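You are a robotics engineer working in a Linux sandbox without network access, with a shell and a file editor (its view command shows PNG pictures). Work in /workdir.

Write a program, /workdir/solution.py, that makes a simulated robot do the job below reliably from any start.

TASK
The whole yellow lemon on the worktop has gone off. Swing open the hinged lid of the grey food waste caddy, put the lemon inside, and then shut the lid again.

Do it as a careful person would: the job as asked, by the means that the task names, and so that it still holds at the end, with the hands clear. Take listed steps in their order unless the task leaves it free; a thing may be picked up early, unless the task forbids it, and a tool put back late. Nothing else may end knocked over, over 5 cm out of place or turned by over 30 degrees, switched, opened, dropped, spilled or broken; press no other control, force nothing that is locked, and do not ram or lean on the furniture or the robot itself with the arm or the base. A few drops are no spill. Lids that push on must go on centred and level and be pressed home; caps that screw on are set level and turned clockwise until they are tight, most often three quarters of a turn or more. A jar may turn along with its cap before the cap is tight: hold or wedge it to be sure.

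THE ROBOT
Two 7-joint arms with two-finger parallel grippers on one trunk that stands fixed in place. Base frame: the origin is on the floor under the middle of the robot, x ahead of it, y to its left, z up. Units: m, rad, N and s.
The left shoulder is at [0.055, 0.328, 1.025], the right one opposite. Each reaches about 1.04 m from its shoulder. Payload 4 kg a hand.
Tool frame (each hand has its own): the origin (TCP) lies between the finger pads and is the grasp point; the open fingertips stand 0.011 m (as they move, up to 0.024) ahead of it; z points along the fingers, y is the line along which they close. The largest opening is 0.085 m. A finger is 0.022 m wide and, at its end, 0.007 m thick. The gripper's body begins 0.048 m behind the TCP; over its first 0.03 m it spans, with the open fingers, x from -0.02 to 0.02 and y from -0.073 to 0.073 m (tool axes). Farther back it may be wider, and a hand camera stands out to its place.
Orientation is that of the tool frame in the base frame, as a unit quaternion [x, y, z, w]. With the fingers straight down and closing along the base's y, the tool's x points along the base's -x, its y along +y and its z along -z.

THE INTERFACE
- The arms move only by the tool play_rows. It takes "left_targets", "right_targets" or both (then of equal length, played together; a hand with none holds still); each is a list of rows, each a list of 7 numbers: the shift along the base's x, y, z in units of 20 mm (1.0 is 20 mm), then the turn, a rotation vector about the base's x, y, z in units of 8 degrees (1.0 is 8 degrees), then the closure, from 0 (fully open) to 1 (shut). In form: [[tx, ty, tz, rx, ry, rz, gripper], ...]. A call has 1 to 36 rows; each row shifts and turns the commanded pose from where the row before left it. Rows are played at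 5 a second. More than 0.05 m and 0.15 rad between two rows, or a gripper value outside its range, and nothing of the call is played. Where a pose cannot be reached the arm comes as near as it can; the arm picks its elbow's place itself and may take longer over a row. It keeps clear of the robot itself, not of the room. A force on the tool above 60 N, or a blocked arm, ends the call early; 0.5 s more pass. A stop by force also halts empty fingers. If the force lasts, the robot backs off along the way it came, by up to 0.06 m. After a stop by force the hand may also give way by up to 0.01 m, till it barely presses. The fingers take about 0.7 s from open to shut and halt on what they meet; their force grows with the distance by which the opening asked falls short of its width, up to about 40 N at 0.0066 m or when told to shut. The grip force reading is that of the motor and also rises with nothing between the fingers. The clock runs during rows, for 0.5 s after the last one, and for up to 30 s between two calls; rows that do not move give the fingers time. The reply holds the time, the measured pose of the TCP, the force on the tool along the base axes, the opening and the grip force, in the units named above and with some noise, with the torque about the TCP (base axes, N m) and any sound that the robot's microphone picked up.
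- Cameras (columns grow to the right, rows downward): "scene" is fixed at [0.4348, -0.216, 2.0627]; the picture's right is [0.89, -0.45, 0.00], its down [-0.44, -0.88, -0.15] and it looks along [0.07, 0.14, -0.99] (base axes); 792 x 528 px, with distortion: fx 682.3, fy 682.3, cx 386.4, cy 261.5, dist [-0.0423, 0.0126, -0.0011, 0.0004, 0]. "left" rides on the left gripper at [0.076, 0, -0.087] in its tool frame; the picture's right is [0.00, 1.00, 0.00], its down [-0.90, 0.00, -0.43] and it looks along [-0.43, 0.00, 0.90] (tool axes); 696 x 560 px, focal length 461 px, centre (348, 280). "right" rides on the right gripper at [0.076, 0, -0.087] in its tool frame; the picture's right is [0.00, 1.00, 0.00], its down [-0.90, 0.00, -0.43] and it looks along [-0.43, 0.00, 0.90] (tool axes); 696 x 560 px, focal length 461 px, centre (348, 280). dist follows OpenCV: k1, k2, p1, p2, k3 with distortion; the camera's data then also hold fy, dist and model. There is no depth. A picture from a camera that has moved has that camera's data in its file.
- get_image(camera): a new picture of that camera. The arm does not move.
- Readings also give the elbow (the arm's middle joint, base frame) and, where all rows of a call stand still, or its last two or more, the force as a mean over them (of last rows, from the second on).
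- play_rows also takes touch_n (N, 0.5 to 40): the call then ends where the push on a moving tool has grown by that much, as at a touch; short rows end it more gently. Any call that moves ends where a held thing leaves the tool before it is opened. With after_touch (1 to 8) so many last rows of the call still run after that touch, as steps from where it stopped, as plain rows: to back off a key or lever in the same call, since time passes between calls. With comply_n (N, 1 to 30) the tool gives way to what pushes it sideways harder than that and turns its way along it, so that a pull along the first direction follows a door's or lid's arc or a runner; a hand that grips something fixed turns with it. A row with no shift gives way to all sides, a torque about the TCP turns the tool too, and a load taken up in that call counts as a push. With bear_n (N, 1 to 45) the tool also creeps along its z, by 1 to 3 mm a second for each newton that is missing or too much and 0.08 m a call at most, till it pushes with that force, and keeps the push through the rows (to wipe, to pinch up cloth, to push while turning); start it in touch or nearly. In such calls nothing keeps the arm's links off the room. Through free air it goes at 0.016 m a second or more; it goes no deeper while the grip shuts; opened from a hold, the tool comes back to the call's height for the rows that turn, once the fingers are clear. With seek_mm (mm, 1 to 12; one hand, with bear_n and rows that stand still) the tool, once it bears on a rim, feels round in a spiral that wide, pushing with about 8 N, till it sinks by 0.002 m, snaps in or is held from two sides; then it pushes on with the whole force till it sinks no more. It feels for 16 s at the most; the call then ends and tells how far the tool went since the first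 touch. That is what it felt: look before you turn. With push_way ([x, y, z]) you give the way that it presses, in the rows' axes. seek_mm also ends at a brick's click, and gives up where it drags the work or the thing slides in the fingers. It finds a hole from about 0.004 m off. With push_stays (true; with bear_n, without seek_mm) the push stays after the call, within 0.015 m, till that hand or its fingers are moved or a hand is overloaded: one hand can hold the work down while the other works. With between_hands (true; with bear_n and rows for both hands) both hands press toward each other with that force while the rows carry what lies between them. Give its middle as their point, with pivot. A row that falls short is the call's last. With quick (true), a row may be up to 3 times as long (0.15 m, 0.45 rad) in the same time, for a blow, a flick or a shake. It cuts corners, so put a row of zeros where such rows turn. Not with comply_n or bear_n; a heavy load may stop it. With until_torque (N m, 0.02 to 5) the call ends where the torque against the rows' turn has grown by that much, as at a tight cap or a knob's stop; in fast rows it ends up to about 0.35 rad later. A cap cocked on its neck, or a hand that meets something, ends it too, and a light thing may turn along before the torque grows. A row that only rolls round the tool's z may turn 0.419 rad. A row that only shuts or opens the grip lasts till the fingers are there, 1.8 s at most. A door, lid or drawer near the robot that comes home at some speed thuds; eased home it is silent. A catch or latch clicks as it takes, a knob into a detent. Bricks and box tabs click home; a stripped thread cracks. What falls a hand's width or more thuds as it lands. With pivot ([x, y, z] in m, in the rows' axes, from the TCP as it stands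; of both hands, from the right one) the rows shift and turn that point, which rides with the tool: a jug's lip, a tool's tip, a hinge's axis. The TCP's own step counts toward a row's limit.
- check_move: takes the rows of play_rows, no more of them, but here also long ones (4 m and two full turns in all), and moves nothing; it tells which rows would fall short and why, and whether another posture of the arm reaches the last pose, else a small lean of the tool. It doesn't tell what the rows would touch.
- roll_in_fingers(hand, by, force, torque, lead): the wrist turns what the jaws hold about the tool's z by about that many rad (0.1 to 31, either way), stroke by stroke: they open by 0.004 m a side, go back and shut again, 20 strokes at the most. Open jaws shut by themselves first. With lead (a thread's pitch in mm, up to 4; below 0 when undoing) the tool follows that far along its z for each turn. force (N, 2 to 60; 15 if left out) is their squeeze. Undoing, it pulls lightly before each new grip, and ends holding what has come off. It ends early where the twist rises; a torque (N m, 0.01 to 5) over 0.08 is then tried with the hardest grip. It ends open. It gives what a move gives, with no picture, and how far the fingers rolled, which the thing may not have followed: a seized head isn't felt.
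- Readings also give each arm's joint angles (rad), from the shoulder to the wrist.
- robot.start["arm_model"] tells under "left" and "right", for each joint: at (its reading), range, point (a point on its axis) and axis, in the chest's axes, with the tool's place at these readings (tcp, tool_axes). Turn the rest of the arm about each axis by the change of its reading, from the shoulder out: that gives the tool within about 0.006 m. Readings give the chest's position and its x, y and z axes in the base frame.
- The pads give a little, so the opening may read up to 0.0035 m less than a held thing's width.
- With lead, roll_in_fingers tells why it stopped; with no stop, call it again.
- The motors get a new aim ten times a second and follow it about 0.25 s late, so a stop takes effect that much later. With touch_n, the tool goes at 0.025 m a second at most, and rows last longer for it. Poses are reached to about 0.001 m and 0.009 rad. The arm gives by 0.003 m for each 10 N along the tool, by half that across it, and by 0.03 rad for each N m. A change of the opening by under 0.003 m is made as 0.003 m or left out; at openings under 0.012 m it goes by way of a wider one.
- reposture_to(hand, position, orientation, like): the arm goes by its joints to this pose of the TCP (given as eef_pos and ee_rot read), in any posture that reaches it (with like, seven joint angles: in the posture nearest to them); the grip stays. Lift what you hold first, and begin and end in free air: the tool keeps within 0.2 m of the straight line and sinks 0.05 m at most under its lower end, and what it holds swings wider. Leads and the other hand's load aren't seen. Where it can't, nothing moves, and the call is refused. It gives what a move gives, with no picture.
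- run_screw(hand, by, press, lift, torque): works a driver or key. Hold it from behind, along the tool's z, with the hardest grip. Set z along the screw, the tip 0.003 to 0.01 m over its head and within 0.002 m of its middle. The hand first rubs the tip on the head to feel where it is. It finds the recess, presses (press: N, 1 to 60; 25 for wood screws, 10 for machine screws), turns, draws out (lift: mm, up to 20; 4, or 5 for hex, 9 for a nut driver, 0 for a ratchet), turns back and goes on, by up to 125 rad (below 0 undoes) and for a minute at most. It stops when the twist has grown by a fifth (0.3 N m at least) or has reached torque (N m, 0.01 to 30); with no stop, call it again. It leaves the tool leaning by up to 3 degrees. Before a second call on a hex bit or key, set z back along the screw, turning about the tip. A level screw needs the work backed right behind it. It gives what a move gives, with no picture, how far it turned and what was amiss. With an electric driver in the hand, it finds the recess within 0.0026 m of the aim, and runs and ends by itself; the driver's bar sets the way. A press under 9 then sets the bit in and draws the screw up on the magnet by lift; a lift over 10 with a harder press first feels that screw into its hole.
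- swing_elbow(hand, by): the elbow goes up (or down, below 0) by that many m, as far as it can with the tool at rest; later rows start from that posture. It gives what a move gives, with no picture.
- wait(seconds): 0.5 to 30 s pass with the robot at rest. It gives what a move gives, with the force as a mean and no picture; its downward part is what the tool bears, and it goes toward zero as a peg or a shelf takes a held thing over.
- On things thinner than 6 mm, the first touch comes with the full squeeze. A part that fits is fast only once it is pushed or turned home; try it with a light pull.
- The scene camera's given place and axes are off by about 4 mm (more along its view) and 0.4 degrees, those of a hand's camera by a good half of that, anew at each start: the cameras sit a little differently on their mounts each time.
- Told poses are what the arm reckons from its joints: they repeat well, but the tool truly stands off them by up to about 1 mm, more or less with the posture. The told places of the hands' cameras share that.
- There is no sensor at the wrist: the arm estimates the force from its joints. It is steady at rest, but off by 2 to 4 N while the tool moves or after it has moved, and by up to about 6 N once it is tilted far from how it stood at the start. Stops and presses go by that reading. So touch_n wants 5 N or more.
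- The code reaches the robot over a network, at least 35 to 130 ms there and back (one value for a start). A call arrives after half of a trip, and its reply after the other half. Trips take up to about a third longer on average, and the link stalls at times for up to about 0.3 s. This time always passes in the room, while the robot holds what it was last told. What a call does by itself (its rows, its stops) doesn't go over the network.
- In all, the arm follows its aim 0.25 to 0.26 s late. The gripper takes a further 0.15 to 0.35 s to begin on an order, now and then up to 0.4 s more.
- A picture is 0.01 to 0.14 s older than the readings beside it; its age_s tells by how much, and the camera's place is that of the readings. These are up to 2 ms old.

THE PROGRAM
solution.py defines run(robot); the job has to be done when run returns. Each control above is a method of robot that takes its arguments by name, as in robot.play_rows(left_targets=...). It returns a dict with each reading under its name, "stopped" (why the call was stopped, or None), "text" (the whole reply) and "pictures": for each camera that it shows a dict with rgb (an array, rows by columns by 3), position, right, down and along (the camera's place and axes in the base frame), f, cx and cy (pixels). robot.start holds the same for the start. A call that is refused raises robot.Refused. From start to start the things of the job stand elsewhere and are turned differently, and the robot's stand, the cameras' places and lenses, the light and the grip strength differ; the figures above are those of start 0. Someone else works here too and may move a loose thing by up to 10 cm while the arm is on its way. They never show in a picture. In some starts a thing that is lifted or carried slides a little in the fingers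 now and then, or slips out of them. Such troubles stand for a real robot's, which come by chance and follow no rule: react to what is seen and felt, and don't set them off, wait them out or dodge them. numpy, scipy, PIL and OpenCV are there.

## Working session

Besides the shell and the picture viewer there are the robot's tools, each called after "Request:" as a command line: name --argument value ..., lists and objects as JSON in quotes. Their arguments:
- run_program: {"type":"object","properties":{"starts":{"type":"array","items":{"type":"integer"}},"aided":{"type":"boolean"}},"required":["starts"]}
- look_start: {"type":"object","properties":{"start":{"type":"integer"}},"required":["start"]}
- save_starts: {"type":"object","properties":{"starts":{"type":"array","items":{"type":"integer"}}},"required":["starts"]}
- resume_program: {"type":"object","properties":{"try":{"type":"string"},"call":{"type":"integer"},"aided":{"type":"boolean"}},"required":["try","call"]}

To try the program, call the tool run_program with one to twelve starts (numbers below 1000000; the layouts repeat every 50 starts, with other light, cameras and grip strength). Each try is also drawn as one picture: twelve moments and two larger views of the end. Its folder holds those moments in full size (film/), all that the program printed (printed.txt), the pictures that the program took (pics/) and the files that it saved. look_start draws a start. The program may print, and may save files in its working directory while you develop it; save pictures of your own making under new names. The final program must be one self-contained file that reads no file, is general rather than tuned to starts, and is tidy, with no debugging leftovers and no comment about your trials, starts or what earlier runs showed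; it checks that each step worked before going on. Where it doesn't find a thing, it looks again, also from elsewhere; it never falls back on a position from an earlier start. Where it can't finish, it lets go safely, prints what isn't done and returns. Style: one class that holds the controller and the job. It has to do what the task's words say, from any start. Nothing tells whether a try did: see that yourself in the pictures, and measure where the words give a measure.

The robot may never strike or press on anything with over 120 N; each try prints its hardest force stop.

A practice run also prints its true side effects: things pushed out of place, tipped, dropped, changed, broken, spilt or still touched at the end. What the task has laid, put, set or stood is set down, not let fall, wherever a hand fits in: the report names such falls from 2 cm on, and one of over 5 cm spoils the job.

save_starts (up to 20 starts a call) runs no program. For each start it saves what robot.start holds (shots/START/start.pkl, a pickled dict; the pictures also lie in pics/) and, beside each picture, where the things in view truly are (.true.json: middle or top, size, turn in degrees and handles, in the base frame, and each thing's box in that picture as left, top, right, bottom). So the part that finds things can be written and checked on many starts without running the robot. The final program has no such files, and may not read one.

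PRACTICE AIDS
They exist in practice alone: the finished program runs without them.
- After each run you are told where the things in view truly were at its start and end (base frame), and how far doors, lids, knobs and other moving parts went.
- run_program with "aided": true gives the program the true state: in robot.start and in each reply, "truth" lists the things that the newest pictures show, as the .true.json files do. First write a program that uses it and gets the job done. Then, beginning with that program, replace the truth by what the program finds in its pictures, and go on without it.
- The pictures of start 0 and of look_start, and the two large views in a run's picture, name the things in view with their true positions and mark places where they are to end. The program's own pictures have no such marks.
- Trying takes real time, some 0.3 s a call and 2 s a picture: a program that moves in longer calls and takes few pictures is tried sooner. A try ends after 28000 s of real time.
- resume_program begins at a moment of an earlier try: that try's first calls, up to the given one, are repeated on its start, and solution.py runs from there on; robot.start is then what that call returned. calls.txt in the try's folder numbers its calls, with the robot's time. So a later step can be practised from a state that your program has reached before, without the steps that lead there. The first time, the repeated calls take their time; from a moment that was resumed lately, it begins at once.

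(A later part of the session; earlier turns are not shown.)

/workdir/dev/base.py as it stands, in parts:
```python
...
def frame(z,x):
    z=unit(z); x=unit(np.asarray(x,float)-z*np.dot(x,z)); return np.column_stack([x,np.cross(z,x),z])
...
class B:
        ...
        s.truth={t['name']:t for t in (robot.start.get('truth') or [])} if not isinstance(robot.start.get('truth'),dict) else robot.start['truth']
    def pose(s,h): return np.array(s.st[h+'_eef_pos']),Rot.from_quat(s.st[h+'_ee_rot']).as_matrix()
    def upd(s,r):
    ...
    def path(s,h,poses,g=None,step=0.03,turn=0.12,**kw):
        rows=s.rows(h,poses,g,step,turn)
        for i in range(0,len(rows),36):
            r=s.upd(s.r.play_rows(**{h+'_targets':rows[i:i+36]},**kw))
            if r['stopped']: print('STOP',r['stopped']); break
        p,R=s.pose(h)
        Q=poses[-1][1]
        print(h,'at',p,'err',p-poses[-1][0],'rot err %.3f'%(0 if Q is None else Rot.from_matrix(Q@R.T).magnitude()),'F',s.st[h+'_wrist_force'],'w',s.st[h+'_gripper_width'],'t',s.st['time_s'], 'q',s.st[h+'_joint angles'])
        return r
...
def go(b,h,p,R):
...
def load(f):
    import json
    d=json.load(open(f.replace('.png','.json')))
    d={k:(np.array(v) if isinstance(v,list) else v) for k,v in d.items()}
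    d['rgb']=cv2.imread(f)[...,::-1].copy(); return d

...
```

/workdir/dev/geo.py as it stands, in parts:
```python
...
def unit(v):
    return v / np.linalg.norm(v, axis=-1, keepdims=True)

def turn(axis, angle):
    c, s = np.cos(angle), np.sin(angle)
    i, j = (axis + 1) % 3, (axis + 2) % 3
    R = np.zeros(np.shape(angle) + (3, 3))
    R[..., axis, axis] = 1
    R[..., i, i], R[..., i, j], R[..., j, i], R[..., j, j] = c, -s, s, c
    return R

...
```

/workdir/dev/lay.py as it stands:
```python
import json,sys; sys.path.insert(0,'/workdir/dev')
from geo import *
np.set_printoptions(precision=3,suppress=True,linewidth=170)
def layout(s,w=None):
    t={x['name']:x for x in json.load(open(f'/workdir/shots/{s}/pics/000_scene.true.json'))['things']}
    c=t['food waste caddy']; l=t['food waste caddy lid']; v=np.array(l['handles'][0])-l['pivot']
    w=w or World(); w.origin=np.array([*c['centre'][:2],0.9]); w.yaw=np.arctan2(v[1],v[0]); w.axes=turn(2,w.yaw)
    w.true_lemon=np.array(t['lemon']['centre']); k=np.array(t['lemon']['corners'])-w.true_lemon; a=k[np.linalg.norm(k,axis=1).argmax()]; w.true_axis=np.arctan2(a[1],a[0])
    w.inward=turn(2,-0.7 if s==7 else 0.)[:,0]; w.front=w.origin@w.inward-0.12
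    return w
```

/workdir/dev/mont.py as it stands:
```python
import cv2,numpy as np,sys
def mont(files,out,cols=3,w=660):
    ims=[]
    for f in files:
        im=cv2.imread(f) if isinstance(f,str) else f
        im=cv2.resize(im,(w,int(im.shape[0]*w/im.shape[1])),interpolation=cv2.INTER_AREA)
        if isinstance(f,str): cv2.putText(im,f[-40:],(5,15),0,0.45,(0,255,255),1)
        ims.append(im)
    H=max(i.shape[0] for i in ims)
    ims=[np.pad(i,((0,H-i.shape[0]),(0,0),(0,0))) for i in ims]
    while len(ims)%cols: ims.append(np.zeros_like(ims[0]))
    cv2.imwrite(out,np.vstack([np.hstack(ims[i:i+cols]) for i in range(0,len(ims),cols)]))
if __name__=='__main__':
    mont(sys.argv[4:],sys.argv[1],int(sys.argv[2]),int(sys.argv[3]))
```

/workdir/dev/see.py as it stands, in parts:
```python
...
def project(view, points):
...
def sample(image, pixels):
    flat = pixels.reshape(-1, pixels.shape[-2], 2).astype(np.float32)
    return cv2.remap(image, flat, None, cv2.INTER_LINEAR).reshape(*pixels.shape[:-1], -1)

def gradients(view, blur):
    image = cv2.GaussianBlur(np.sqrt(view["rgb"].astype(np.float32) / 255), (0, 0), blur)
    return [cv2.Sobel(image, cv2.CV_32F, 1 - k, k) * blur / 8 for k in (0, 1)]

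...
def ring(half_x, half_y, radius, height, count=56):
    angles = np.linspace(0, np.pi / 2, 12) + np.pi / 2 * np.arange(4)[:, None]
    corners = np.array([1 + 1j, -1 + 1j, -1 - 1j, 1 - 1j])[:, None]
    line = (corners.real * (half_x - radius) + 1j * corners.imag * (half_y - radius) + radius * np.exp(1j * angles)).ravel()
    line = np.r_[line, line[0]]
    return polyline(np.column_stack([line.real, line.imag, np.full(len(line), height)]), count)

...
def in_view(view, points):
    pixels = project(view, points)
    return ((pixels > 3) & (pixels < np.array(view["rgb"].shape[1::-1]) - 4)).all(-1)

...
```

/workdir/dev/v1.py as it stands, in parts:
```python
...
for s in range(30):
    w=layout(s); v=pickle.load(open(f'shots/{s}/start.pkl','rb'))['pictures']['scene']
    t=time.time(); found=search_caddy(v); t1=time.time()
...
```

View /workdir/dev/m0.png

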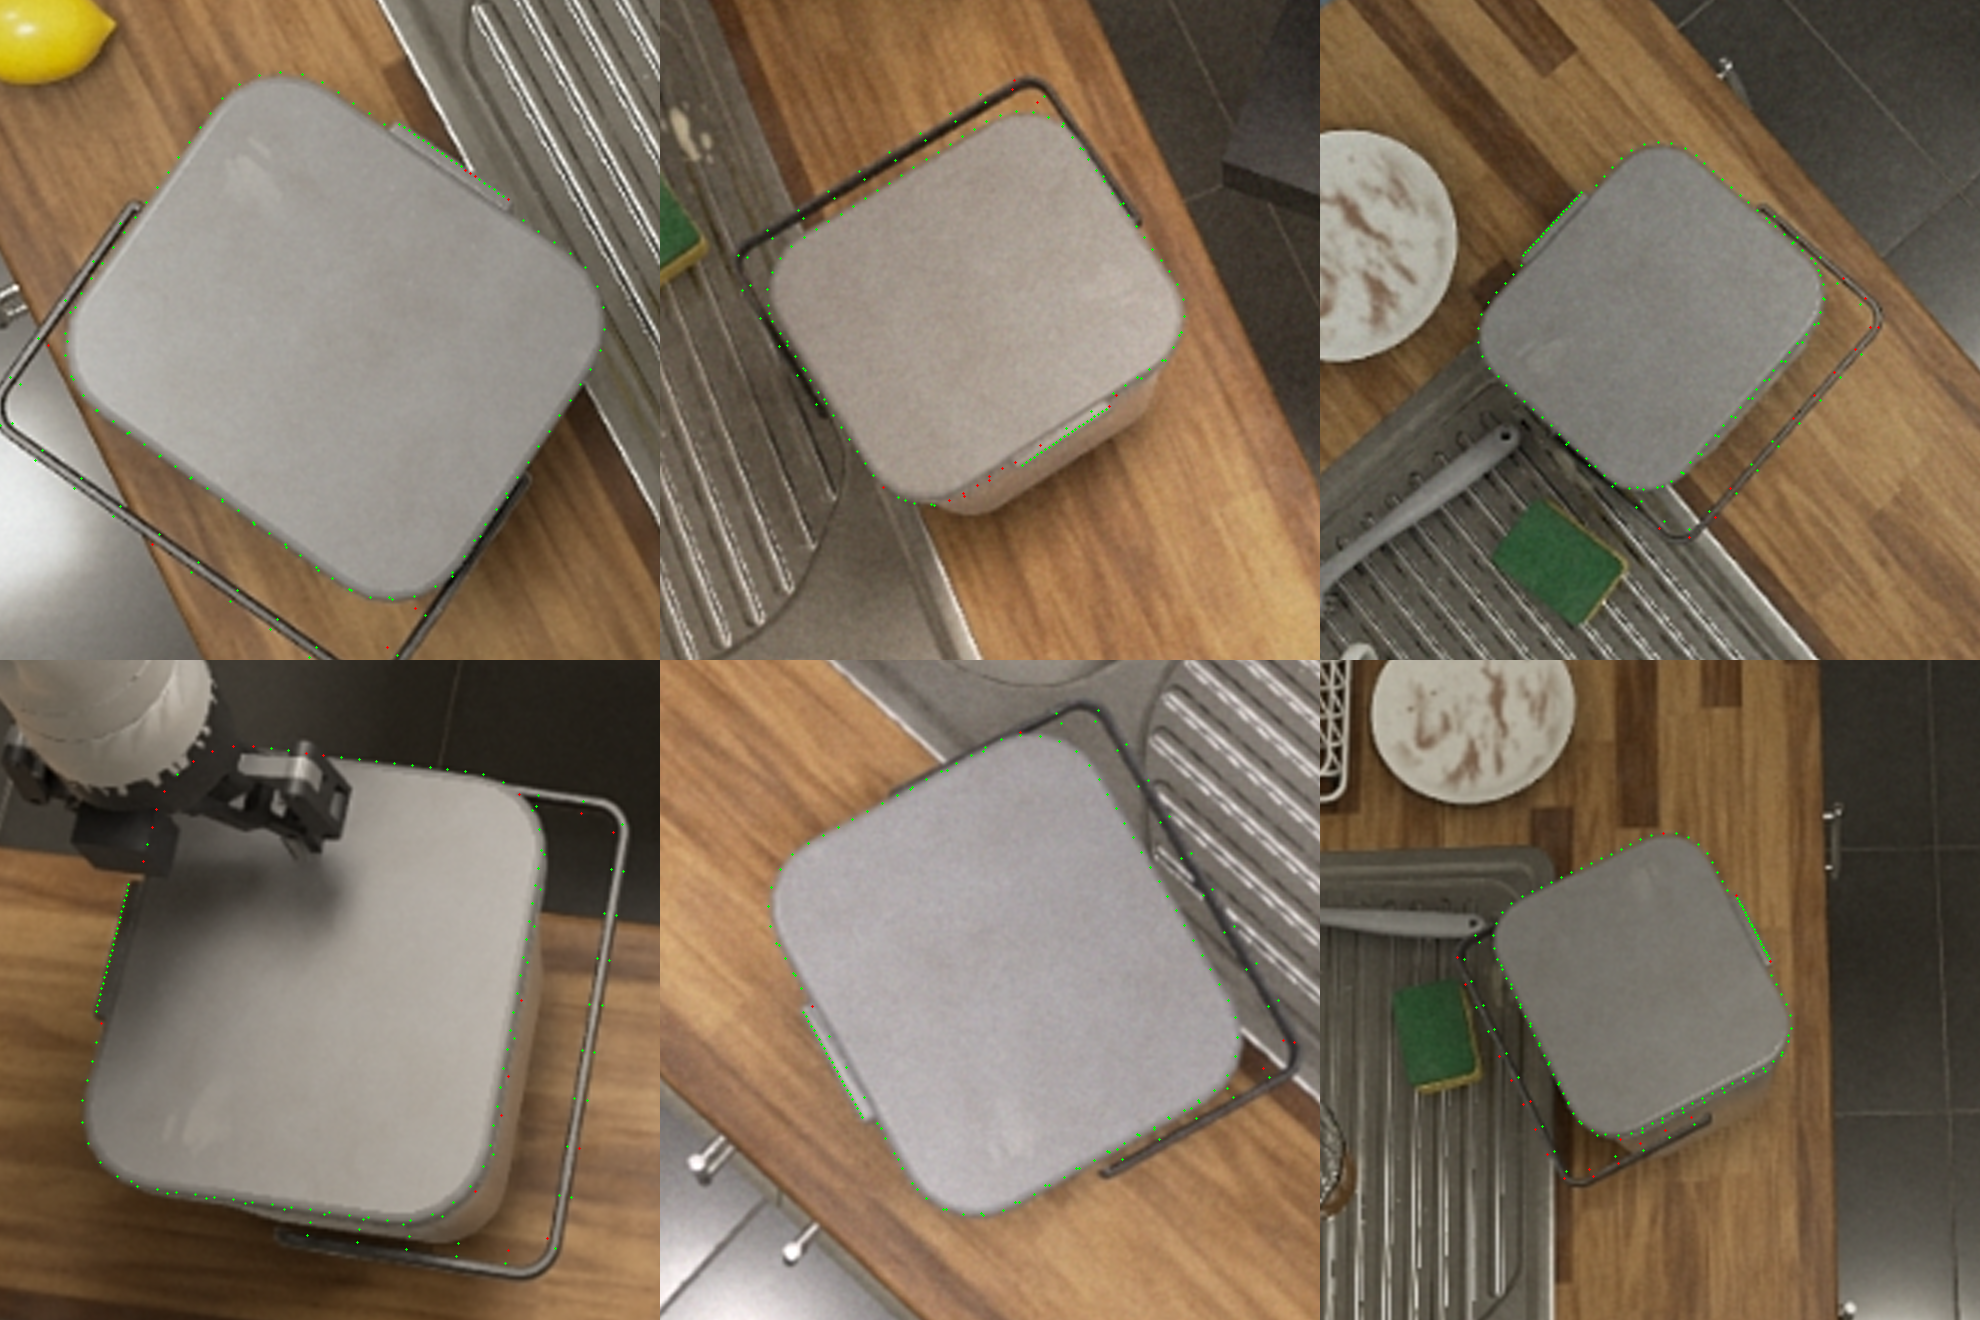

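```bash
cd /workdir && cat >> dev/see.py <<'E'

def sight(view, pixels):
    """Unit rays through pixels."""
    matrix = np.array([[view["f"], 0, view["cx"]], [0, view.get("fy", view["f"]), view["cy"]], [0, 0, 1.0]])
    lens = view.get("dist")
    flat = cv2.undistortPoints(pixels.reshape(-1, 1, 2).astype(float), matrix, None if lens is None else np.array(lens))[:, 0]
    return unit(flat[:, :1] * view["right"] + flat[:, 1:] * view["down"] + view["along"])

def yellow(view):
    r, g, b = np.moveaxis(cv2.GaussianBlur(view["rgb"].astype(np.float32), (0, 0), 1), -1, 0)
    return (g - b - np.abs(r - g)) / (np.maximum(r, g) + 15)

def lemons(view, height, level=0.25):
    mask = cv2.morphologyEx((yellow(view) > level).astype(np.uint8), cv2.MORPH_OPEN, np.ones((3, 3)))
    found = []
    for outline in cv2.findContours(mask, cv2.RETR_EXTERNAL, cv2.CHAIN_APPROX_NONE)[0]:
        if len(outline) < 30:
            continue
        rays = sight(view, cv2.convexHull(outline))
        mid = unit(rays.mean(0))
        plane = np.linalg.svd(mid[None])[2][1:]
        m = cv2.moments((rays @ plane.T / (rays @ mid)[:, None]).astype(np.float32) * 1000)
        if m['m00'] <= 0: continue
        mid = unit(mid + np.array([m["m10"], m["m01"]]) / m["m00"] / 1000 @ plane)
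        depth = (height - view["position"][2]) / mid[2]
        spread, ways = np.linalg.eigh(np.array([[m["mu20"], m["mu11"]], [m["mu11"], m["mu02"]]]) / m["m00"])
        axis = ways[:, 1] @ plane
        axis -= mid * axis[2] / mid[2]
        found.append((view["position"] + depth * mid, np.arctan2(axis[1], axis[0]), 0.004 * np.sqrt(spread) * depth))
    return found

def worktop_edge(view, origin):
    x, y = np.meshgrid(np.arange(-0.6, 0.6, 0.008), np.arange(-0.6, 0.6, 0.008))
    points = origin + np.stack([x, y, 0 * x], -1)
    white = np.median(sample(view["rgb"], project(view, origin + ring(0.05, 0.05, 0.02, 0.2)[0])), 0)
    colour = cv2.blur(sample(view["rgb"], project(view, points)) / white, (2, 2))
    wood = (colour[..., 2] < 0.72 * colour[..., 0])[in_view(view, points)]
    points = points[in_view(view, points)]
    best = None
    for heading in np.radians(np.arange(-70, 71, 2)):
        inward = turn(2, heading)[:, 0]
        bins = np.round((points - origin) @ inward / 0.01).astype(int) + 100
        share = np.bincount(bins, wood, 200) / (np.bincount(bins, minlength=200) + 5)
        for k in range(70, 100):
            step = share[k:k + 8].sum() - share[k - 8:k].sum()
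            if best is None or step > best[0]:
                best = step, inward, origin @ inward + (k - 100.5) * 0.01
    return best, wood, points
E
cat > dev/v2.py <<'E'
from lay import *
from see import *
from mont import mont
import pickle,time
ims=[]
for s in range(30):
    w=layout(s); P=pickle.load(open(f'shots/{s}/start.pkl','rb'))['pictures']; v=P['scene']
    (st,inw,fr),wood,pts=worktop_edge(v,w.origin)
    print(s,'edge %.1f %4.0f %.3f behind %.3f lem %.3f'%(st,np.degrees(np.arctan2(inw[1],inw[0])),fr,w.origin@inw-fr,w.true_lemon@inw-fr),end=' ')
    for c in P:
        for p,a,sz in lemons(P[c],0.928):
            if sz[0]>0.02: print(c[0],np.round((p-w.true_lemon)[:2]*1000),'%.0f'%np.degrees((a-w.true_axis+np.pi/2)%np.pi-np.pi/2),np.round(sz*1000),end=' ')
    print()
    ims.append(np.clip(yellow(v)*400+60,0,255).astype(np.uint8)[...,None].repeat(3,2))
mont(ims[:12],'dev/m0.png',4,490)
E
python3 dev/v2.py
```

```text
0 edge 6.5    0 0.452 behind 0.125 lem 0.076 s [-5. -4.] 1 [58. 81.] l [-3. 24.] 4 [21. 60.] 
1 edge 6.1   -2 0.566 behind 0.155 lem 0.045 s [ 1. -3.] -2 [57. 80.] l [9. 5.] -21 [37. 64.] 
2 edge 6.1    0 0.514 behind 0.135 lem 0.092 s [ 3. -5.] -2 [58. 82.] l [ 2. -1.] -3 [59. 66.] 
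3 edge 5.8    0 0.509 behind 0.095 lem 0.206 s [1. 2.] -3 [59. 82.] l [-13.   2.] -23 [44. 73.] 
4 edge 6.5    0 0.508 behind 0.155 lem 0.217 s [ -1. -11.] -0 [58. 82.] l [-15.   3.] 25 [32. 79.] 
5 edge 5.8    0 0.458 behind 0.125 lem 0.080 s [ 4. -6.] 0 [58. 81.] l [6. 8.] -20 [58. 65.] 
6 edge 6.2    0 0.502 behind 0.105 lem 0.099 s [-10.   2.] -2 [58. 79.] 
7 edge 5.1  -46 0.509 behind 0.165 lem 0.119 s [-5. -7.] -1 [55. 81.] 
8 edge 5.9    0 0.564 behind 0.115 lem 0.137 s [4. 2.] -1 [59. 82.] l [10. 21.] 49 [28. 41.] 
9 edge 6.6   -2 0.512 behind 0.175 lem 0.117 s [-7.  0.] -1 [58. 81.] l [-23.  -4.] -33 [23. 44.] 
10 edge 6.2    0 0.453 behind 0.165 lem 0.100 s [1. 1.] -3 [57. 78.] l [4. 0.] -1 [57. 83.] 
11 edge 6.9    0 0.444 behind 0.125 lem 0.163 s [-8. -3.] -2 [56. 77.] l [-2. -2.] 0 [55. 81.] 
12 edge 5.9    0 0.461 behind 0.125 lem 0.031 s [3. 3.] -3 [57. 79.] l [3. 1.] -4 [59. 75.] 
13 edge 5.8    0 0.497 behind 0.135 lem 0.154 s [-4.  5.] -1 [57. 79.] l [-0.  1.] -2 [59. 65.] 
14 edge 5.8    0 0.462 behind 0.095 lem 0.066 s [4. 3.] -3 [57. 79.] 
15 edge 5.6    0 0.460 behind 0.095 lem 0.043 s [-0.  0.] -0 [58. 81.] l [-0.  1.] -2 [58. 75.] 
16 edge 5.9    0 0.539 behind 0.115 lem 0.144 s [-10.  -3.] -3 [60. 80.] s [ 208. -529.] 90 [48. 91.] 
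17 edge 5.6    0 0.569 behind 0.075 lem 0.050 s [1. 7.] -1 [59. 81.] l [ 2. -0.] -2 [54. 82.] 
18 edge 5.9    0 0.504 behind 0.105 lem 0.210 s [-11.  11.] -3 [57. 78.] 
19 edge 6.0    0 0.455 behind 0.125 lem 0.051 s [-3. -9.] -1 [55. 79.] l [-9. -5.] 70 [49. 59.] 
20 edge 6.1    0 0.508 behind 0.145 lem 0.066 s [1. 4.] -3 [55. 78.] l [-1.  4.] 1 [56. 58.] 
21 edge 6.1    0 0.505 behind 0.135 lem 0.184 s [ -1. -10.] -3 [60. 82.] l [-3. -0.] 21 [56. 66.] 
22 edge 7.5    0 0.461 behind 0.145 lem 0.076 s [4. 3.] -0 [58. 80.] l [6. 4.] -3 [61. 72.] 
23 edge 7.0    0 0.565 behind 0.145 lem 0.172 s [ 1. 11.] -3 [59. 80.] l [-18.  -4.] 40 [29. 64.] 
24 edge 6.1    0 0.517 behind 0.145 lem 0.149 s [ 7. -1.] -1 [58. 81.] l [6. 6.] -9 [59. 68.] 
25 edge 6.4    0 0.446 behind 0.115 lem 0.089 s [-8. -8.] -0 [58. 80.] l [ 2. 12.] -20 [25. 69.] 
26 edge 7.3    0 0.506 behind 0.185 lem 0.086 s [-1.  3.] -3 [57. 80.] l [-1. 23.] 85 [38. 55.] 
27 edge 5.7    0 0.553 behind 0.095 lem 0.153 s [-6.  7.] -4 [58. 79.] l [ 2. 11.] -2 [35. 52.] 
28 edge 6.1    0 0.521 behind 0.145 lem 0.119 s [ 6. -2.] -3 [55. 75.] l [ 6. -8.] 1 [49. 80.] 
29 edge 6.3    0 0.490 behind 0.175 lem 0.092 s [-10.  -5.] -1 [58. 82.] l [ 7. 14.] -31 [30. 60.] 
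```

```bash
cd /workdir && cat > dev/main.py <<'E'
"""Swing the food waste caddy's lid open by its tab, set the lemon down inside and shut the lid."""
import cv2
import numpy as np
from scipy.spatial.transform import Rotation, Slerp

UP = np.array([0.0, 0.0, 1.0])
WORKTOP = 0.9
CLEAR_DEPTH = 0.39  # behind this much of the worktop stand the tap and the washing-up

SIDE = {"left": 1, "right": -1}
UPPER_ARM, FOREARM, HAND = 0.4208, 0.3145, 0.3096
FULL_OPENING = 0.0853
CAMERA_PLACE = np.array([0.076, 0.0, -0.087])
CAMERA_AXES = {"right": (0, 1, 0), "down": (-0.902, 0, -0.4317), "along": (-0.4317, 0, 0.902)}

# The caddy's frame: origin under its middle, x toward the tab, z up. The lid's frame starts at the hinge.
HINGE = np.array([-0.096, 0.0, 0.189])
TAB = np.array([0.1955, 0.0, 0.004])
TAB_WIDTH = 0.07
OPEN = np.radians(108)
ARC = np.linspace(0, OPEN, 13)
CADDY_FLOOR = 0.004
LEMON_RADIUS, LEMON_REACH = 0.029, 0.04

# Pinches of the tab's two ends: where across the pad they lie, the hand's roll, and the hand's range
# of lean toward the hinge, on the way and with the lid shut (degrees, 0 is square to the lid).
PINCHES = [(-0.0085, 0, (-135, 30), (-110, 30)), (0.0085, 0, (-200, -45), (-92, -45))]
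PINCHES += [(-0.009, roll, (-50, 30), (-3, 30)) for roll in (-14, -7, 7, 14)]


# ---------------------------------------------------------------- geometry

def unit(v):
    return v / np.linalg.norm(v, axis=-1, keepdims=True)


def turn(axis, angle):
    """Rotation matrices about a coordinate axis."""
    c, s = np.cos(angle), np.sin(angle)
    i, j = (axis + 1) % 3, (axis + 2) % 3
    R = np.zeros(np.shape(angle) + (3, 3))
    R[..., axis, axis] = 1
    R[..., i, i], R[..., i, j], R[..., j, i], R[..., j, j] = c, -s, s, c
    return R


def frames(poses):
    """Positions and rotations for rows of x, y, z, yaw and two tilts."""
    return poses[..., :3], turn(0, poses[..., 4]) @ turn(1, poses[..., 5]) @ turn(2, poses[..., 3])


def placed(points, origin, axes):
    return origin[..., None, :] + points @ np.swapaxes(axes, -1, -2)


def beyond(a, b):
    """Signed distance from the region where both a and b are negative."""
    return np.hypot(np.maximum(a, 0), np.maximum(b, 0)) + np.minimum(np.maximum(a, b), 0)


def outside(x, y, half_x, half_y, radius):
    """Signed distance from a rounded rectangle."""
    return beyond(np.abs(x) - half_x + radius, np.abs(y) - half_y + radius) - radius


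def caddy_gap(points, lid, with_bail=True):
    """Signed distance from the caddy's wall, lid and folded carrying handle."""
    x, y, z = np.moveaxis(points, -1, 0)
    side = outside(x, y, 0.088, 0.101, 0.033) + 0.07 * np.clip(0.188 - z, 0, 0.188)
    gap = beyond(np.abs(side - 0.003) - 0.0035, z - 0.188)
    if with_bail:
        gap = np.minimum(gap, beyond(np.maximum(outside(x + 0.064, y, 0.068, 0.117, 0.01), -side), np.abs(z - 0.156) - 0.009))
    x, z = x - HINGE[0], z - HINGE[2]
    x, z = x * np.cos(lid) + z * np.sin(lid), z * np.cos(lid) - x * np.sin(lid)
    return np.minimum(gap, beyond(outside(x - 0.097, y, 0.091, 0.104, 0.035), np.abs(z - 0.006) - 0.001) - 0.005)


def minimise(cost, start, spread, rounds=12, count=160):
    """Cross-entropy search; cost takes one candidate per row."""
    rng = np.random.default_rng(0)
    mean = best = np.array(start, float)
    cover = np.diag(np.square(spread))
    for _ in range(rounds):
        tries = np.vstack([best, mean, rng.multivariate_normal(mean, cover, count)])
        costs = cost(tries)
        elite = tries[np.argsort(costs)[:count // 8]]
        cover = 0.3 * cover + 0.7 * (elite - mean).T @ (elite - mean) / len(elite)
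        mean, best = elite.mean(0), elite[0]
    return best, costs.min()


def penalty(slack):
    """Cost of margins that are comfortable from 1 on and broken below 0."""
    return (np.maximum(1 - slack, 0) ** 2 + 20 * np.maximum(-slack, 0)).sum(-1)


# ---------------------------------------------------------------- arm and hand

def shoulder(hand):
    return np.array([0.06, 0.33 * SIDE[hand], 1.025])


def joints_for(hand, p, R):
    """The six angles that give a tool pose with the elbow at its highest."""
    wrist = p - HAND * R[..., 2] - shoulder(hand)
    span = np.linalg.norm(wrist, axis=-1)
    swing = np.arctan2(wrist[..., 1], wrist[..., 0])
    bend = np.arccos(np.clip((span ** 2 - UPPER_ARM ** 2 - FOREARM ** 2) / (2 * UPPER_ARM * FOREARM), -1, 1))
    lean = np.arccos(wrist[..., 2] / span) - np.arctan2(FOREARM * np.sin(bend), UPPER_ARM + FOREARM * np.cos(bend))
    M = turn(1, -lean - bend) @ turn(2, -swing) @ R * [-1, -1, 1]
    return np.stack([swing, lean, bend, np.arctan2(M[..., 1, 2], M[..., 0, 2]),
                     np.arccos(np.clip(M[..., 2, 2], -1, 1)), np.arctan2(M[..., 2, 1], -M[..., 2, 0])], -1)


def elbow_at(hand, q):
    return shoulder(hand) + UPPER_ARM * (turn(2, q[..., 0]) @ turn(1, q[..., 1]))[..., 2]


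def pose_for(hand, q):
    fore = turn(2, q[..., 0]) @ turn(1, q[..., 1] + q[..., 2])
    R = fore @ turn(2, q[..., 3]) @ turn(1, q[..., 4]) @ turn(2, q[..., 5]) * [-1, -1, 1]
    return elbow_at(hand, q) + FOREARM * fore[..., 2] + HAND * R[..., 2], R


def rest_joints(hand):
    return np.array([1.35 * SIDE[hand], 0.0, 1.45, 0.0, 1.55, 0.0])


def pad_tip(width):
    """How far the fingertips stand ahead of the TCP at an opening."""
    return np.sqrt(0.0575 ** 2 - (width / 2 - 0.0057) ** 2) - 0.033


def hand_balls(width, with_fingertips=True):
    """The hand as rows of x, y, z and radius in the tool frame."""
    y, tip = width / 2, pad_tip(width)
    half = [(0, 0.046 + 0.4 * y, -0.038, 0.013), (0, 0.059, -0.062, 0.015), (0, 0.055, -0.084, 0.015),
            (0, 0.036, -0.056, 0.02), (0, 0.022, -0.08, 0.028), (0.06, 0.028, -0.154, 0.025)]
    if with_fingertips:
        half += [(0, y + 0.012, tip - 0.03, 0.011)] + [(x, y + 0.004, tip - 0.005, 0.007) for x in (-0.006, 0.006)]
    middle = [(0, 0, z, 0.041) for z in np.arange(-0.115, -0.28, -0.025)]
    middle += [(-0.042, 0, -0.1, 0.025), (0.082, 0, -0.098, 0.026), (0.06, 0, -0.154, 0.025)]
    return np.vstack([half, np.array(half) * [1, -1, 1, 1], middle])


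# ---------------------------------------------------------------- pictures

def project(view, points):
    local = (points - view["position"]) @ np.column_stack([view["right"], view["down"], view["along"]])
    x, y = np.moveaxis(local[..., :2] / np.maximum(local[..., 2:], 0.01), -1, 0)
    if view.get("dist") is not None:
        k1, k2, p1, p2, k3 = view["dist"]
        r = np.minimum(x * x + y * y, 2.0)
        gain = 1 + r * (k1 + r * (k2 + r * k3))
        x, y = x * gain + 2 * p1 * x * y + p2 * (r + 2 * x * x), y * gain + p1 * (r + 2 * y * y) + 2 * p2 * x * y
    return np.stack([view["cx"] + view["f"] * x, view["cy"] + view.get("fy", view["f"]) * y], -1)


def sight(view, pixels):
    """Unit rays through pixels."""
    matrix = np.array([[view["f"], 0, view["cx"]], [0, view.get("fy", view["f"]), view["cy"]], [0, 0, 1.0]])
    lens = np.zeros(5) if view.get("dist") is None else np.array(view["dist"], float)
    flat = cv2.undistortPoints(pixels.reshape(-1, 1, 2).astype(float), matrix, lens)[:, 0]
    return unit(flat[:, :1] * view["right"] + flat[:, 1:] * view["down"] + view["along"])


def in_view(view, points):
    pixels = project(view, points)
    return ((pixels > 3) & (pixels < np.array(view["rgb"].shape[1::-1]) - 4)).all(-1)


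def sample(image, pixels):
    flat = pixels.reshape(-1, pixels.shape[-2], 2).astype(np.float32)
    return cv2.remap(image, flat, None, cv2.INTER_LINEAR).reshape(*pixels.shape[:-1], -1)


def gradients(view, blur):
    known = view.setdefault("gradients", {})
    if blur not in known:
        image = cv2.GaussianBlur(np.sqrt(view["rgb"].astype(np.float32) / 255), (0, 0), blur)
        known[blur] = [cv2.Sobel(image, cv2.CV_32F, 1 - k, k) * blur / 8 for k in (0, 1)]
    return known[blur]


def support(view, blur, points, tangents, origin, axes):
    """From 0 to 1 for each outline point: how clearly the picture shows an edge along its tangent."""
    pixels = project(view, placed(points, origin, axes))
    way = project(view, placed(points + 0.001 * tangents, origin, axes)) - pixels
    way /= np.linalg.norm(way, axis=-1, keepdims=True) + 1e-9
    gx, gy = (sample(slope, pixels) for slope in gradients(view, blur))
    across = np.linalg.norm(gx * way[..., 1:] - gy * way[..., :1], axis=-1)
    along = np.linalg.norm(gx * way[..., :1] + gy * way[..., 1:], axis=-1)
    edge = np.maximum(across - along, 0)
    return edge / (edge + 0.03)


def polyline(corners, count):
    """Evenly spaced points and their tangents."""
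    corners = np.asarray(corners, float)
    run = np.r_[0, np.cumsum(np.linalg.norm(np.diff(corners, axis=0), axis=1))]
    marks = (np.arange(count) + 0.5) / count * run[-1]
    points = np.column_stack([np.interp(marks, run, column) for column in corners.T])
    return points, unit(np.diff(corners, axis=0))[np.searchsorted(run, marks) - 1]


def ring(half_x, half_y, radius, height, count):
    """A level rounded rectangle, anticlockwise."""
    angles = np.linspace(0, np.pi / 2, 12) + np.pi / 2 * np.arange(4)[:, None]
    x = np.array([[1], [-1], [-1], [1]]) * (half_x - radius) + radius * np.cos(angles)
    y = np.array([[1], [1], [-1], [-1]]) * (half_y - radius) + radius * np.sin(angles)
    corners = np.column_stack([x.ravel(), y.ravel(), np.full(x.size, height)])
    return polyline(np.vstack([corners, corners[0]]), count)


def contour(points, tangents, radius, eye, side=None):
    """The silhouette of a tube round a line; by default the outer one of an anticlockwise line."""
    side = np.sign((eye - points)[:, 2:]) if side is None else side
    return points + radius * side * unit(np.cross(tangents, eye - points)), tangents


def pad_edges(width):
    """The edges of both finger pads that the hand's camera sees, in the tool frame."""
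    lines = [((0.0108, y, -0.024), (0.0108, y, 0.005)) for y in (0.0016, 0.0067)]
    lines += [((-0.0108, 0, -0.024), (-0.0108, 0, 0.005)), ((-0.007, 0, 0.0109), (0.007, 0, 0.0109)),
              ((0.0108, 0.002, -0.0263), (0.0108, 0.006, -0.0263)), ((0.0096, 0.001, 0.0097), (0.0096, 0.006, 0.0097)),
              ((-0.009, 0, -0.0263), (0.009, 0, -0.0263))]
    parts = [polyline((np.array(line) + [0, width / 2, 0]) * [1, side, 1], 7) for line in lines for side in (1, -1)]
    return [np.vstack(column) for column in zip(*parts)]


def caddy_edges(eye, lid):
    """The caddy's outline points and tangents that an eye sees, all in the caddy's frame."""
    swing = turn(1, -lid)
    lid_eye = (eye - HINGE) @ swing
    points, tangents = ring(0.0905, 0.1035, 0.0345, 0.006, 80)
    free = (points[:, 0] < 0) | (np.abs(points[:, 1]) > 0.037)
    slab = contour(points[free] + [0.097, 0, 0], tangents[free], 0.0055, lid_eye)
    tab = contour(*polyline([(0.194, -0.032, 0.004), (0.195, -0.032, 0.004), (0.195, 0.032, 0.004), (0.194, 0.032, 0.004)], 24),
                  0.003, lid_eye)
    parts = [(p @ swing.T + HINGE, t @ swing.T) for p, t in (slab, tab)]
    bail = np.array([(0, 0.113, 0.16), (-0.116, 0.113, 0.151), (-0.128, 0.101, 0.151)])
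    bail = polyline(np.vstack([bail, bail[::-1] * [1, -1, 1]]), 20)
    parts += [contour(*bail, 0.003, eye, side) for side in (1, -1)]
    parts += [ring(0.095, 0.108, 0.04, 0.178, 40), ring(0.076, 0.089, 0.03, 0.002, 24)]
    if lid:
        parts += [ring(0.095, 0.108, 0.04, 0.188, 40), ring(0.088, 0.101, 0.033, 0.188, 40)]
    points, tangents = (np.vstack(column) for column in zip(*parts))
    rays = points[:, None] + np.arange(0.008, 0.3, 0.002)[:, None] * unit(eye - points)[:, None]
    seen = caddy_gap(rays, lid, with_bail=False).min(1) > -0.0015
    return points[seen], tangents[seen]


def fit_caddy(view, pose, lid, spread, blurs):
    """Move the caddy's model onto the picture's edges; gives the score and the pose."""
    spread = np.array([spread, spread, 0.001, spread * 8, 0.003, 0.003])
    for blur in blurs:
        origin, axes = frames(pose)
        points, tangents = caddy_edges((view["position"] - origin) @ axes, lid)
        keep = in_view(view, placed(points, origin, axes)) & ~hidden(view, placed(points, origin, axes))
        if keep.sum() < 25:
            return 0.0, pose

        def cost(poses):
            unlevel = (((poses[:, [2, 4, 5]] - [WORKTOP, 0, 0]) / [0.003, 0.01, 0.01]) ** 2).sum(1)
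            return 0.003 * unlevel - support(view, blur, points[keep], tangents[keep], *frames(poses)).mean(1)

        pose, value = minimise(cost, pose, spread, 8, 96)
        spread = spread / 2
    return -value, pose


def hidden(view, points):
    """Which points the robot's own hand, or what it holds, covers."""
    balls = view.get("covers", np.zeros((0, 4)))
    rays, centres = unit(points - view["position"]), balls[:, :3] - view["position"]
    ahead = rays @ centres.T
    return ((ahead > 0) & ((centres ** 2).sum(1) - ahead ** 2 < balls[:, 3] ** 2)).any(1)


def search_caddy(view):
    """Rough poses, up to quarter turns, of plain rounded rectangles at the height of the caddy's top."""
    x, y, yaw = np.meshgrid(np.arange(0.2, 1, 0.0125), np.arange(-0.85, 0.7, 0.0125), np.arange(0, np.pi, np.pi / 18))
    poses = np.column_stack([x.ravel(), y.ravel(), np.full(x.size, WORKTOP), yaw.ravel(), np.zeros((x.size, 2))])
    poses = poses[in_view(view, poses[:, :3] + 0.19 * UP)]
    busy = np.sqrt(sum((slope ** 2).sum(-1) for slope in gradients(view, 1.5)))
    busy = cv2.GaussianBlur(busy / (busy + 0.03), (0, 0), 3)
    points, tangents = ring(0.096, 0.109, 0.04, 0.192, 32)
    inner = np.vstack([points * [k, k, 1] for k in (0.75, 0.4)])[::2]
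    scores = np.concatenate([support(view, 3, points, tangents, *frames(some)).mean(1)
                             - sample(busy, project(view, placed(inner, *frames(some)))).mean((1, 2))
                             for some in np.array_split(poses, len(poses) // 10000 + 1)])
    found = []
    for _ in range(4):
        found.append(poses[scores.argmax()])
        scores[np.linalg.norm(poses[:, :2] - found[-1][:2], axis=1) < 0.04] = -np.inf
    return found


def yellow_blobs(view, height):
    """Centre, heading and size of each lemon-yellow patch, taken to lie at a height; the yellowest first."""
    r, g, b = np.moveaxis(cv2.GaussianBlur(view["rgb"].astype(np.float32), (0, 0), 1), -1, 0)
    yellow = (g - b - np.abs(r - g)) / (np.maximum(r, g) + 15)
    mask = cv2.morphologyEx((yellow > 0.25).astype(np.uint8), cv2.MORPH_OPEN, np.ones((3, 3)))
    count, labels, stats, _ = cv2.connectedComponentsWithStats(mask)
    found = []
    for label in 1 + np.flatnonzero(stats[1:count, cv2.CC_STAT_AREA] > 60):
        patch = labels == label
        strength = np.percentile(yellow[patch], 75)
        core = patch & (yellow > 0.5 * strength)
        rays = sight(view, cv2.convexHull(cv2.findNonZero(core.astype(np.uint8))))
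        middle = unit(rays.mean(0))
        plane = np.linalg.svd(middle[None])[2][1:]
        m = cv2.moments((1000 * rays @ plane.T / (rays @ middle)[:, None]).astype(np.float32))
        if m["m00"] <= 0 or middle[2] > -0.2 or strength < 0.36:
            continue
        middle = unit(middle + np.array([m["m10"], m["m01"]]) / m["m00"] / 1000 @ plane)
        depth = (height - view["position"][2]) / middle[2]
        spread, ways = np.linalg.eigh(np.array([[m["mu20"], m["mu11"]], [m["mu11"], m["mu02"]]]) / m["m00"])
        axis = ways[:, 1] @ plane
        axis -= middle * axis[2] / middle[2]
        found.append((strength, view["position"] + depth * middle, np.arctan2(axis[1], axis[0]), 0.004 * np.sqrt(spread) * depth))
    return [blob[1:] for blob in sorted(found, key=lambda blob: -blob[0])]


def worktop_edge(view, origin):
    """The worktop's inward direction and its front edge's offset along it: where the wood begins."""
    x, y = np.meshgrid(*[np.arange(-0.6, 0.6, 0.008)] * 2)
    offsets = np.stack([x, y, 0 * x], -1)
    grey = np.median(sample(view["rgb"], project(view, origin + ring(0.05, 0.05, 0.02, 0.2, 40)[0])), 0)
    colour = cv2.blur(sample(view["rgb"], project(view, origin + offsets)) / np.maximum(grey, 1), (2, 2))
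    seen = in_view(view, origin + offsets)
    wood, offsets = (colour[..., 2] < 0.72 * colour[..., 0])[seen], offsets[seen]
    ways = turn(2, np.radians(np.arange(-70, 71, 2)))[..., 0]
    steps = []
    for inward in ways:
        bins = np.round(offsets @ inward / 0.01).astype(int) + 100
        share = np.bincount(bins, wood, 200) / (np.bincount(bins, minlength=200) + 5)
        steps.append([share[k:k + 8].sum() - share[k - 8:k].sum() for k in range(70, 100)])
    way, k = np.unravel_index(np.argmax(steps), np.shape(steps))
    return ways[way], origin @ ways[way] + (k - 30.5) * 0.01


class CaddyJob:
    """The controller of both arms and the steps of the job. A step that can't be done raises RuntimeError."""

    def __init__(self, robot):
        self.robot = robot
        self.state = dict(robot.start)
        self.aim = {hand: self.pose(hand) for hand in SIDE}
        self.opening = dict.fromkeys(SIDE, FULL_OPENING)
        self.load = {hand: np.zeros((0, 4)) for hand in SIDE}
        self.mounts = {hand: self.calibrate(hand) for hand in SIDE}
        self.caddy = None
        self.lid = 0.0
        self.inward, self.front = None, None

    # ------------------------------------------------------------ moving

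    def pose(self, hand):
        return np.array(self.state[hand + "_eef_pos"]), Rotation.from_quat(self.state[hand + "_ee_rot"]).as_matrix()

    def width(self, hand):
        return self.state[hand + "_gripper_width"]

    def note(self, hand, reply):
        """Take in a reply; tells whether the hand stands where it was sent."""
        self.state.update(reply)
        (p, R), (aim_p, aim_R) = self.pose(hand), self.aim[hand]
        arrived = (not reply["stopped"] and not any("out of reach" in key for key in reply)
                   and np.linalg.norm(p - aim_p) < 0.005 and Rotation.from_matrix(R @ aim_R.T).magnitude() < 0.05)
        if not arrived:
            self.aim[hand] = p, R
        return arrived

    def rows(self, hand, p, R, step):
        """Even rows from the present aim through the poses, and the pose after each row."""
        p = np.vstack([self.aim[hand][0], p])
        R = Rotation.from_matrix(np.vstack([self.aim[hand][1][None], np.reshape(R, (-1, 3, 3))]))
        lengths = np.maximum(np.linalg.norm(np.diff(p, axis=0), axis=1), (R[1:] * R[:-1].inv()).magnitude() / 4)
        run = np.r_[0, np.cumsum(lengths / step + 1e-9)]
        marks = np.linspace(0, run[-1], int(np.ceil(run[-1])) + 1)
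        p, R = np.column_stack([np.interp(marks, run, column) for column in p.T]), Slerp(run, R)(marks)
        rows = np.column_stack([np.diff(p, axis=0) / 0.02, (R[1:] * R[:-1].inv()).as_rotvec() / np.radians(8),
                                np.full(len(p) - 1, 1 - self.opening[hand] / FULL_OPENING)])
        return rows, p[1:], R[1:].as_matrix()

    def follow(self, hand, p, R, step=0.025, **options):
        """Move through the poses by so much a row; tells whether the last one was reached."""
        rows, p, R = self.rows(hand, p, R, step)
        for part in np.array_split(np.arange(len(rows)), (len(rows) + 35) // 36):
            self.aim[hand] = p[part[-1]], R[part[-1]]
            if not self.note(hand, self.robot.play_rows(**{hand + "_targets": rows[part].tolist()}, **options)):
                return False
        return True

    def grip(self, hand, opening):
        self.opening[hand] = opening
        row = [0.0] * 6 + [1 - opening / FULL_OPENING]
        self.note(hand, self.robot.play_rows(**{hand + "_targets": [row] * 3}))

    def raise_elbow(self, hand):
        """Bring the arm back to the posture that the plans assume."""
        lack = elbow_at(hand, joints_for(hand, *self.aim[hand]))[2] - self.state[hand + "_elbow"][2]
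        if lack > 0.015:
            try:
                self.note(hand, self.robot.swing_elbow(hand=hand, by=float(lack)))
            except self.robot.Refused:
                pass

    def unfold(self, hand):
        """From the start posture to the rest posture, beside the trunk and out of the scene camera's way."""
        p, R = self.aim[hand]
        self.follow(hand, p + 0.09 * UP, R)
        q = rest_joints(hand)
        p, R = pose_for(hand, q)
        like = np.insert(q, 2, 0) * np.array([-SIDE[hand], 1, SIDE[hand], 1, SIDE[hand], 1, SIDE[hand]])
        self.aim[hand] = p, R
        self.note(hand, self.robot.reposture_to(hand=hand, position=p.tolist(), like=like.tolist(),
                                                orientation=Rotation.from_matrix(R).as_quat().tolist()))

    def travel(self, hand, p, R):
        """Go to a pose through free air, with the other arm at rest; tells whether it got there."""
        for other in SIDE:
            if other != hand and not self.resting(other):
                self.rest(other)
        for _ in range(3):
            if self.follow(hand, *self.plan_route(hand, self.aim[hand], (p, R))):
                self.raise_elbow(hand)
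                return True
            if self.state["stopped"]:
                return False
            self.raise_elbow(hand)
        return False

    def resting(self, hand):
        return np.linalg.norm(self.pose(hand)[0] - pose_for(hand, rest_joints(hand))[0]) < 0.05

    def rest(self, hand):
        if not self.resting(hand):
            self.follow(hand, *self.plan_route(hand, self.aim[hand], pose_for(hand, rest_joints(hand))))
            self.raise_elbow(hand)

    # ------------------------------------------------------------ seeing

    def calibrate(self, hand):
        """Where the hand's camera truly sits in the tool frame, from the finger pads in its picture."""
        view = dict(self.robot.start["pictures"][hand], position=np.zeros(3), **CAMERA_AXES)
        points, tangents = pad_edges(self.width(hand))
        spread = np.array([0.002] * 3 + [0.004] * 3)
        error = np.zeros(6)
        for blur in (4, 2, 1):
            def cost(errors):
                seen = support(view, blur, points - CAMERA_PLACE, tangents, *frames(errors))
                return 0.002 * ((errors / spread) ** 2).sum(1) - seen.mean(1)

            error, _ = minimise(cost, error, spread * blur / 4)
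        shift, R = frames(error)
        return CAMERA_PLACE - shift @ R, {name: np.array(axis) @ R for name, axis in CAMERA_AXES.items()}

    def look(self, camera):
        reply = self.robot.get_image(camera=camera)
        self.state.update(reply)
        view = dict(reply["pictures"][camera])
        if camera in SIDE:
            (p, R), (place, axes) = self.pose(camera), self.mounts[camera]
            view.update({name: R @ axis for name, axis in axes.items()}, position=p + R @ place)
            balls = self.balls(camera)
            balls = balls[balls[:, 2] > -0.07]
            view["covers"] = np.column_stack([placed(balls[:, :3], p, R), balls[:, 3] + 0.002])
        return view

    def find_caddy(self):
        """Search the whole scene for the caddy and tell its lid's state, with both arms out of the way."""
        for hand in SIDE:
            self.rest(hand)
        for _ in range(3):
            view = self.look("scene")
            for rough in search_caddy(view):
                fits = [(*fit_caddy(view, rough + [0, 0, 0, quarter * np.pi / 2, 0, 0], lid, 0.008, (3, 1.5, 0.8)), lid)
                        for quarter in range(4) for lid in (0.0, OPEN)]
                score, pose, lid = max(fits, key=lambda fit: fit[0])
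                if score > 0.42:
                    self.caddy, self.lid = pose, lid
                    if self.inward is None:
                        self.inward, self.front = worktop_edge(view, pose[:3])
                    return
        raise RuntimeError("the caddy can't be found")

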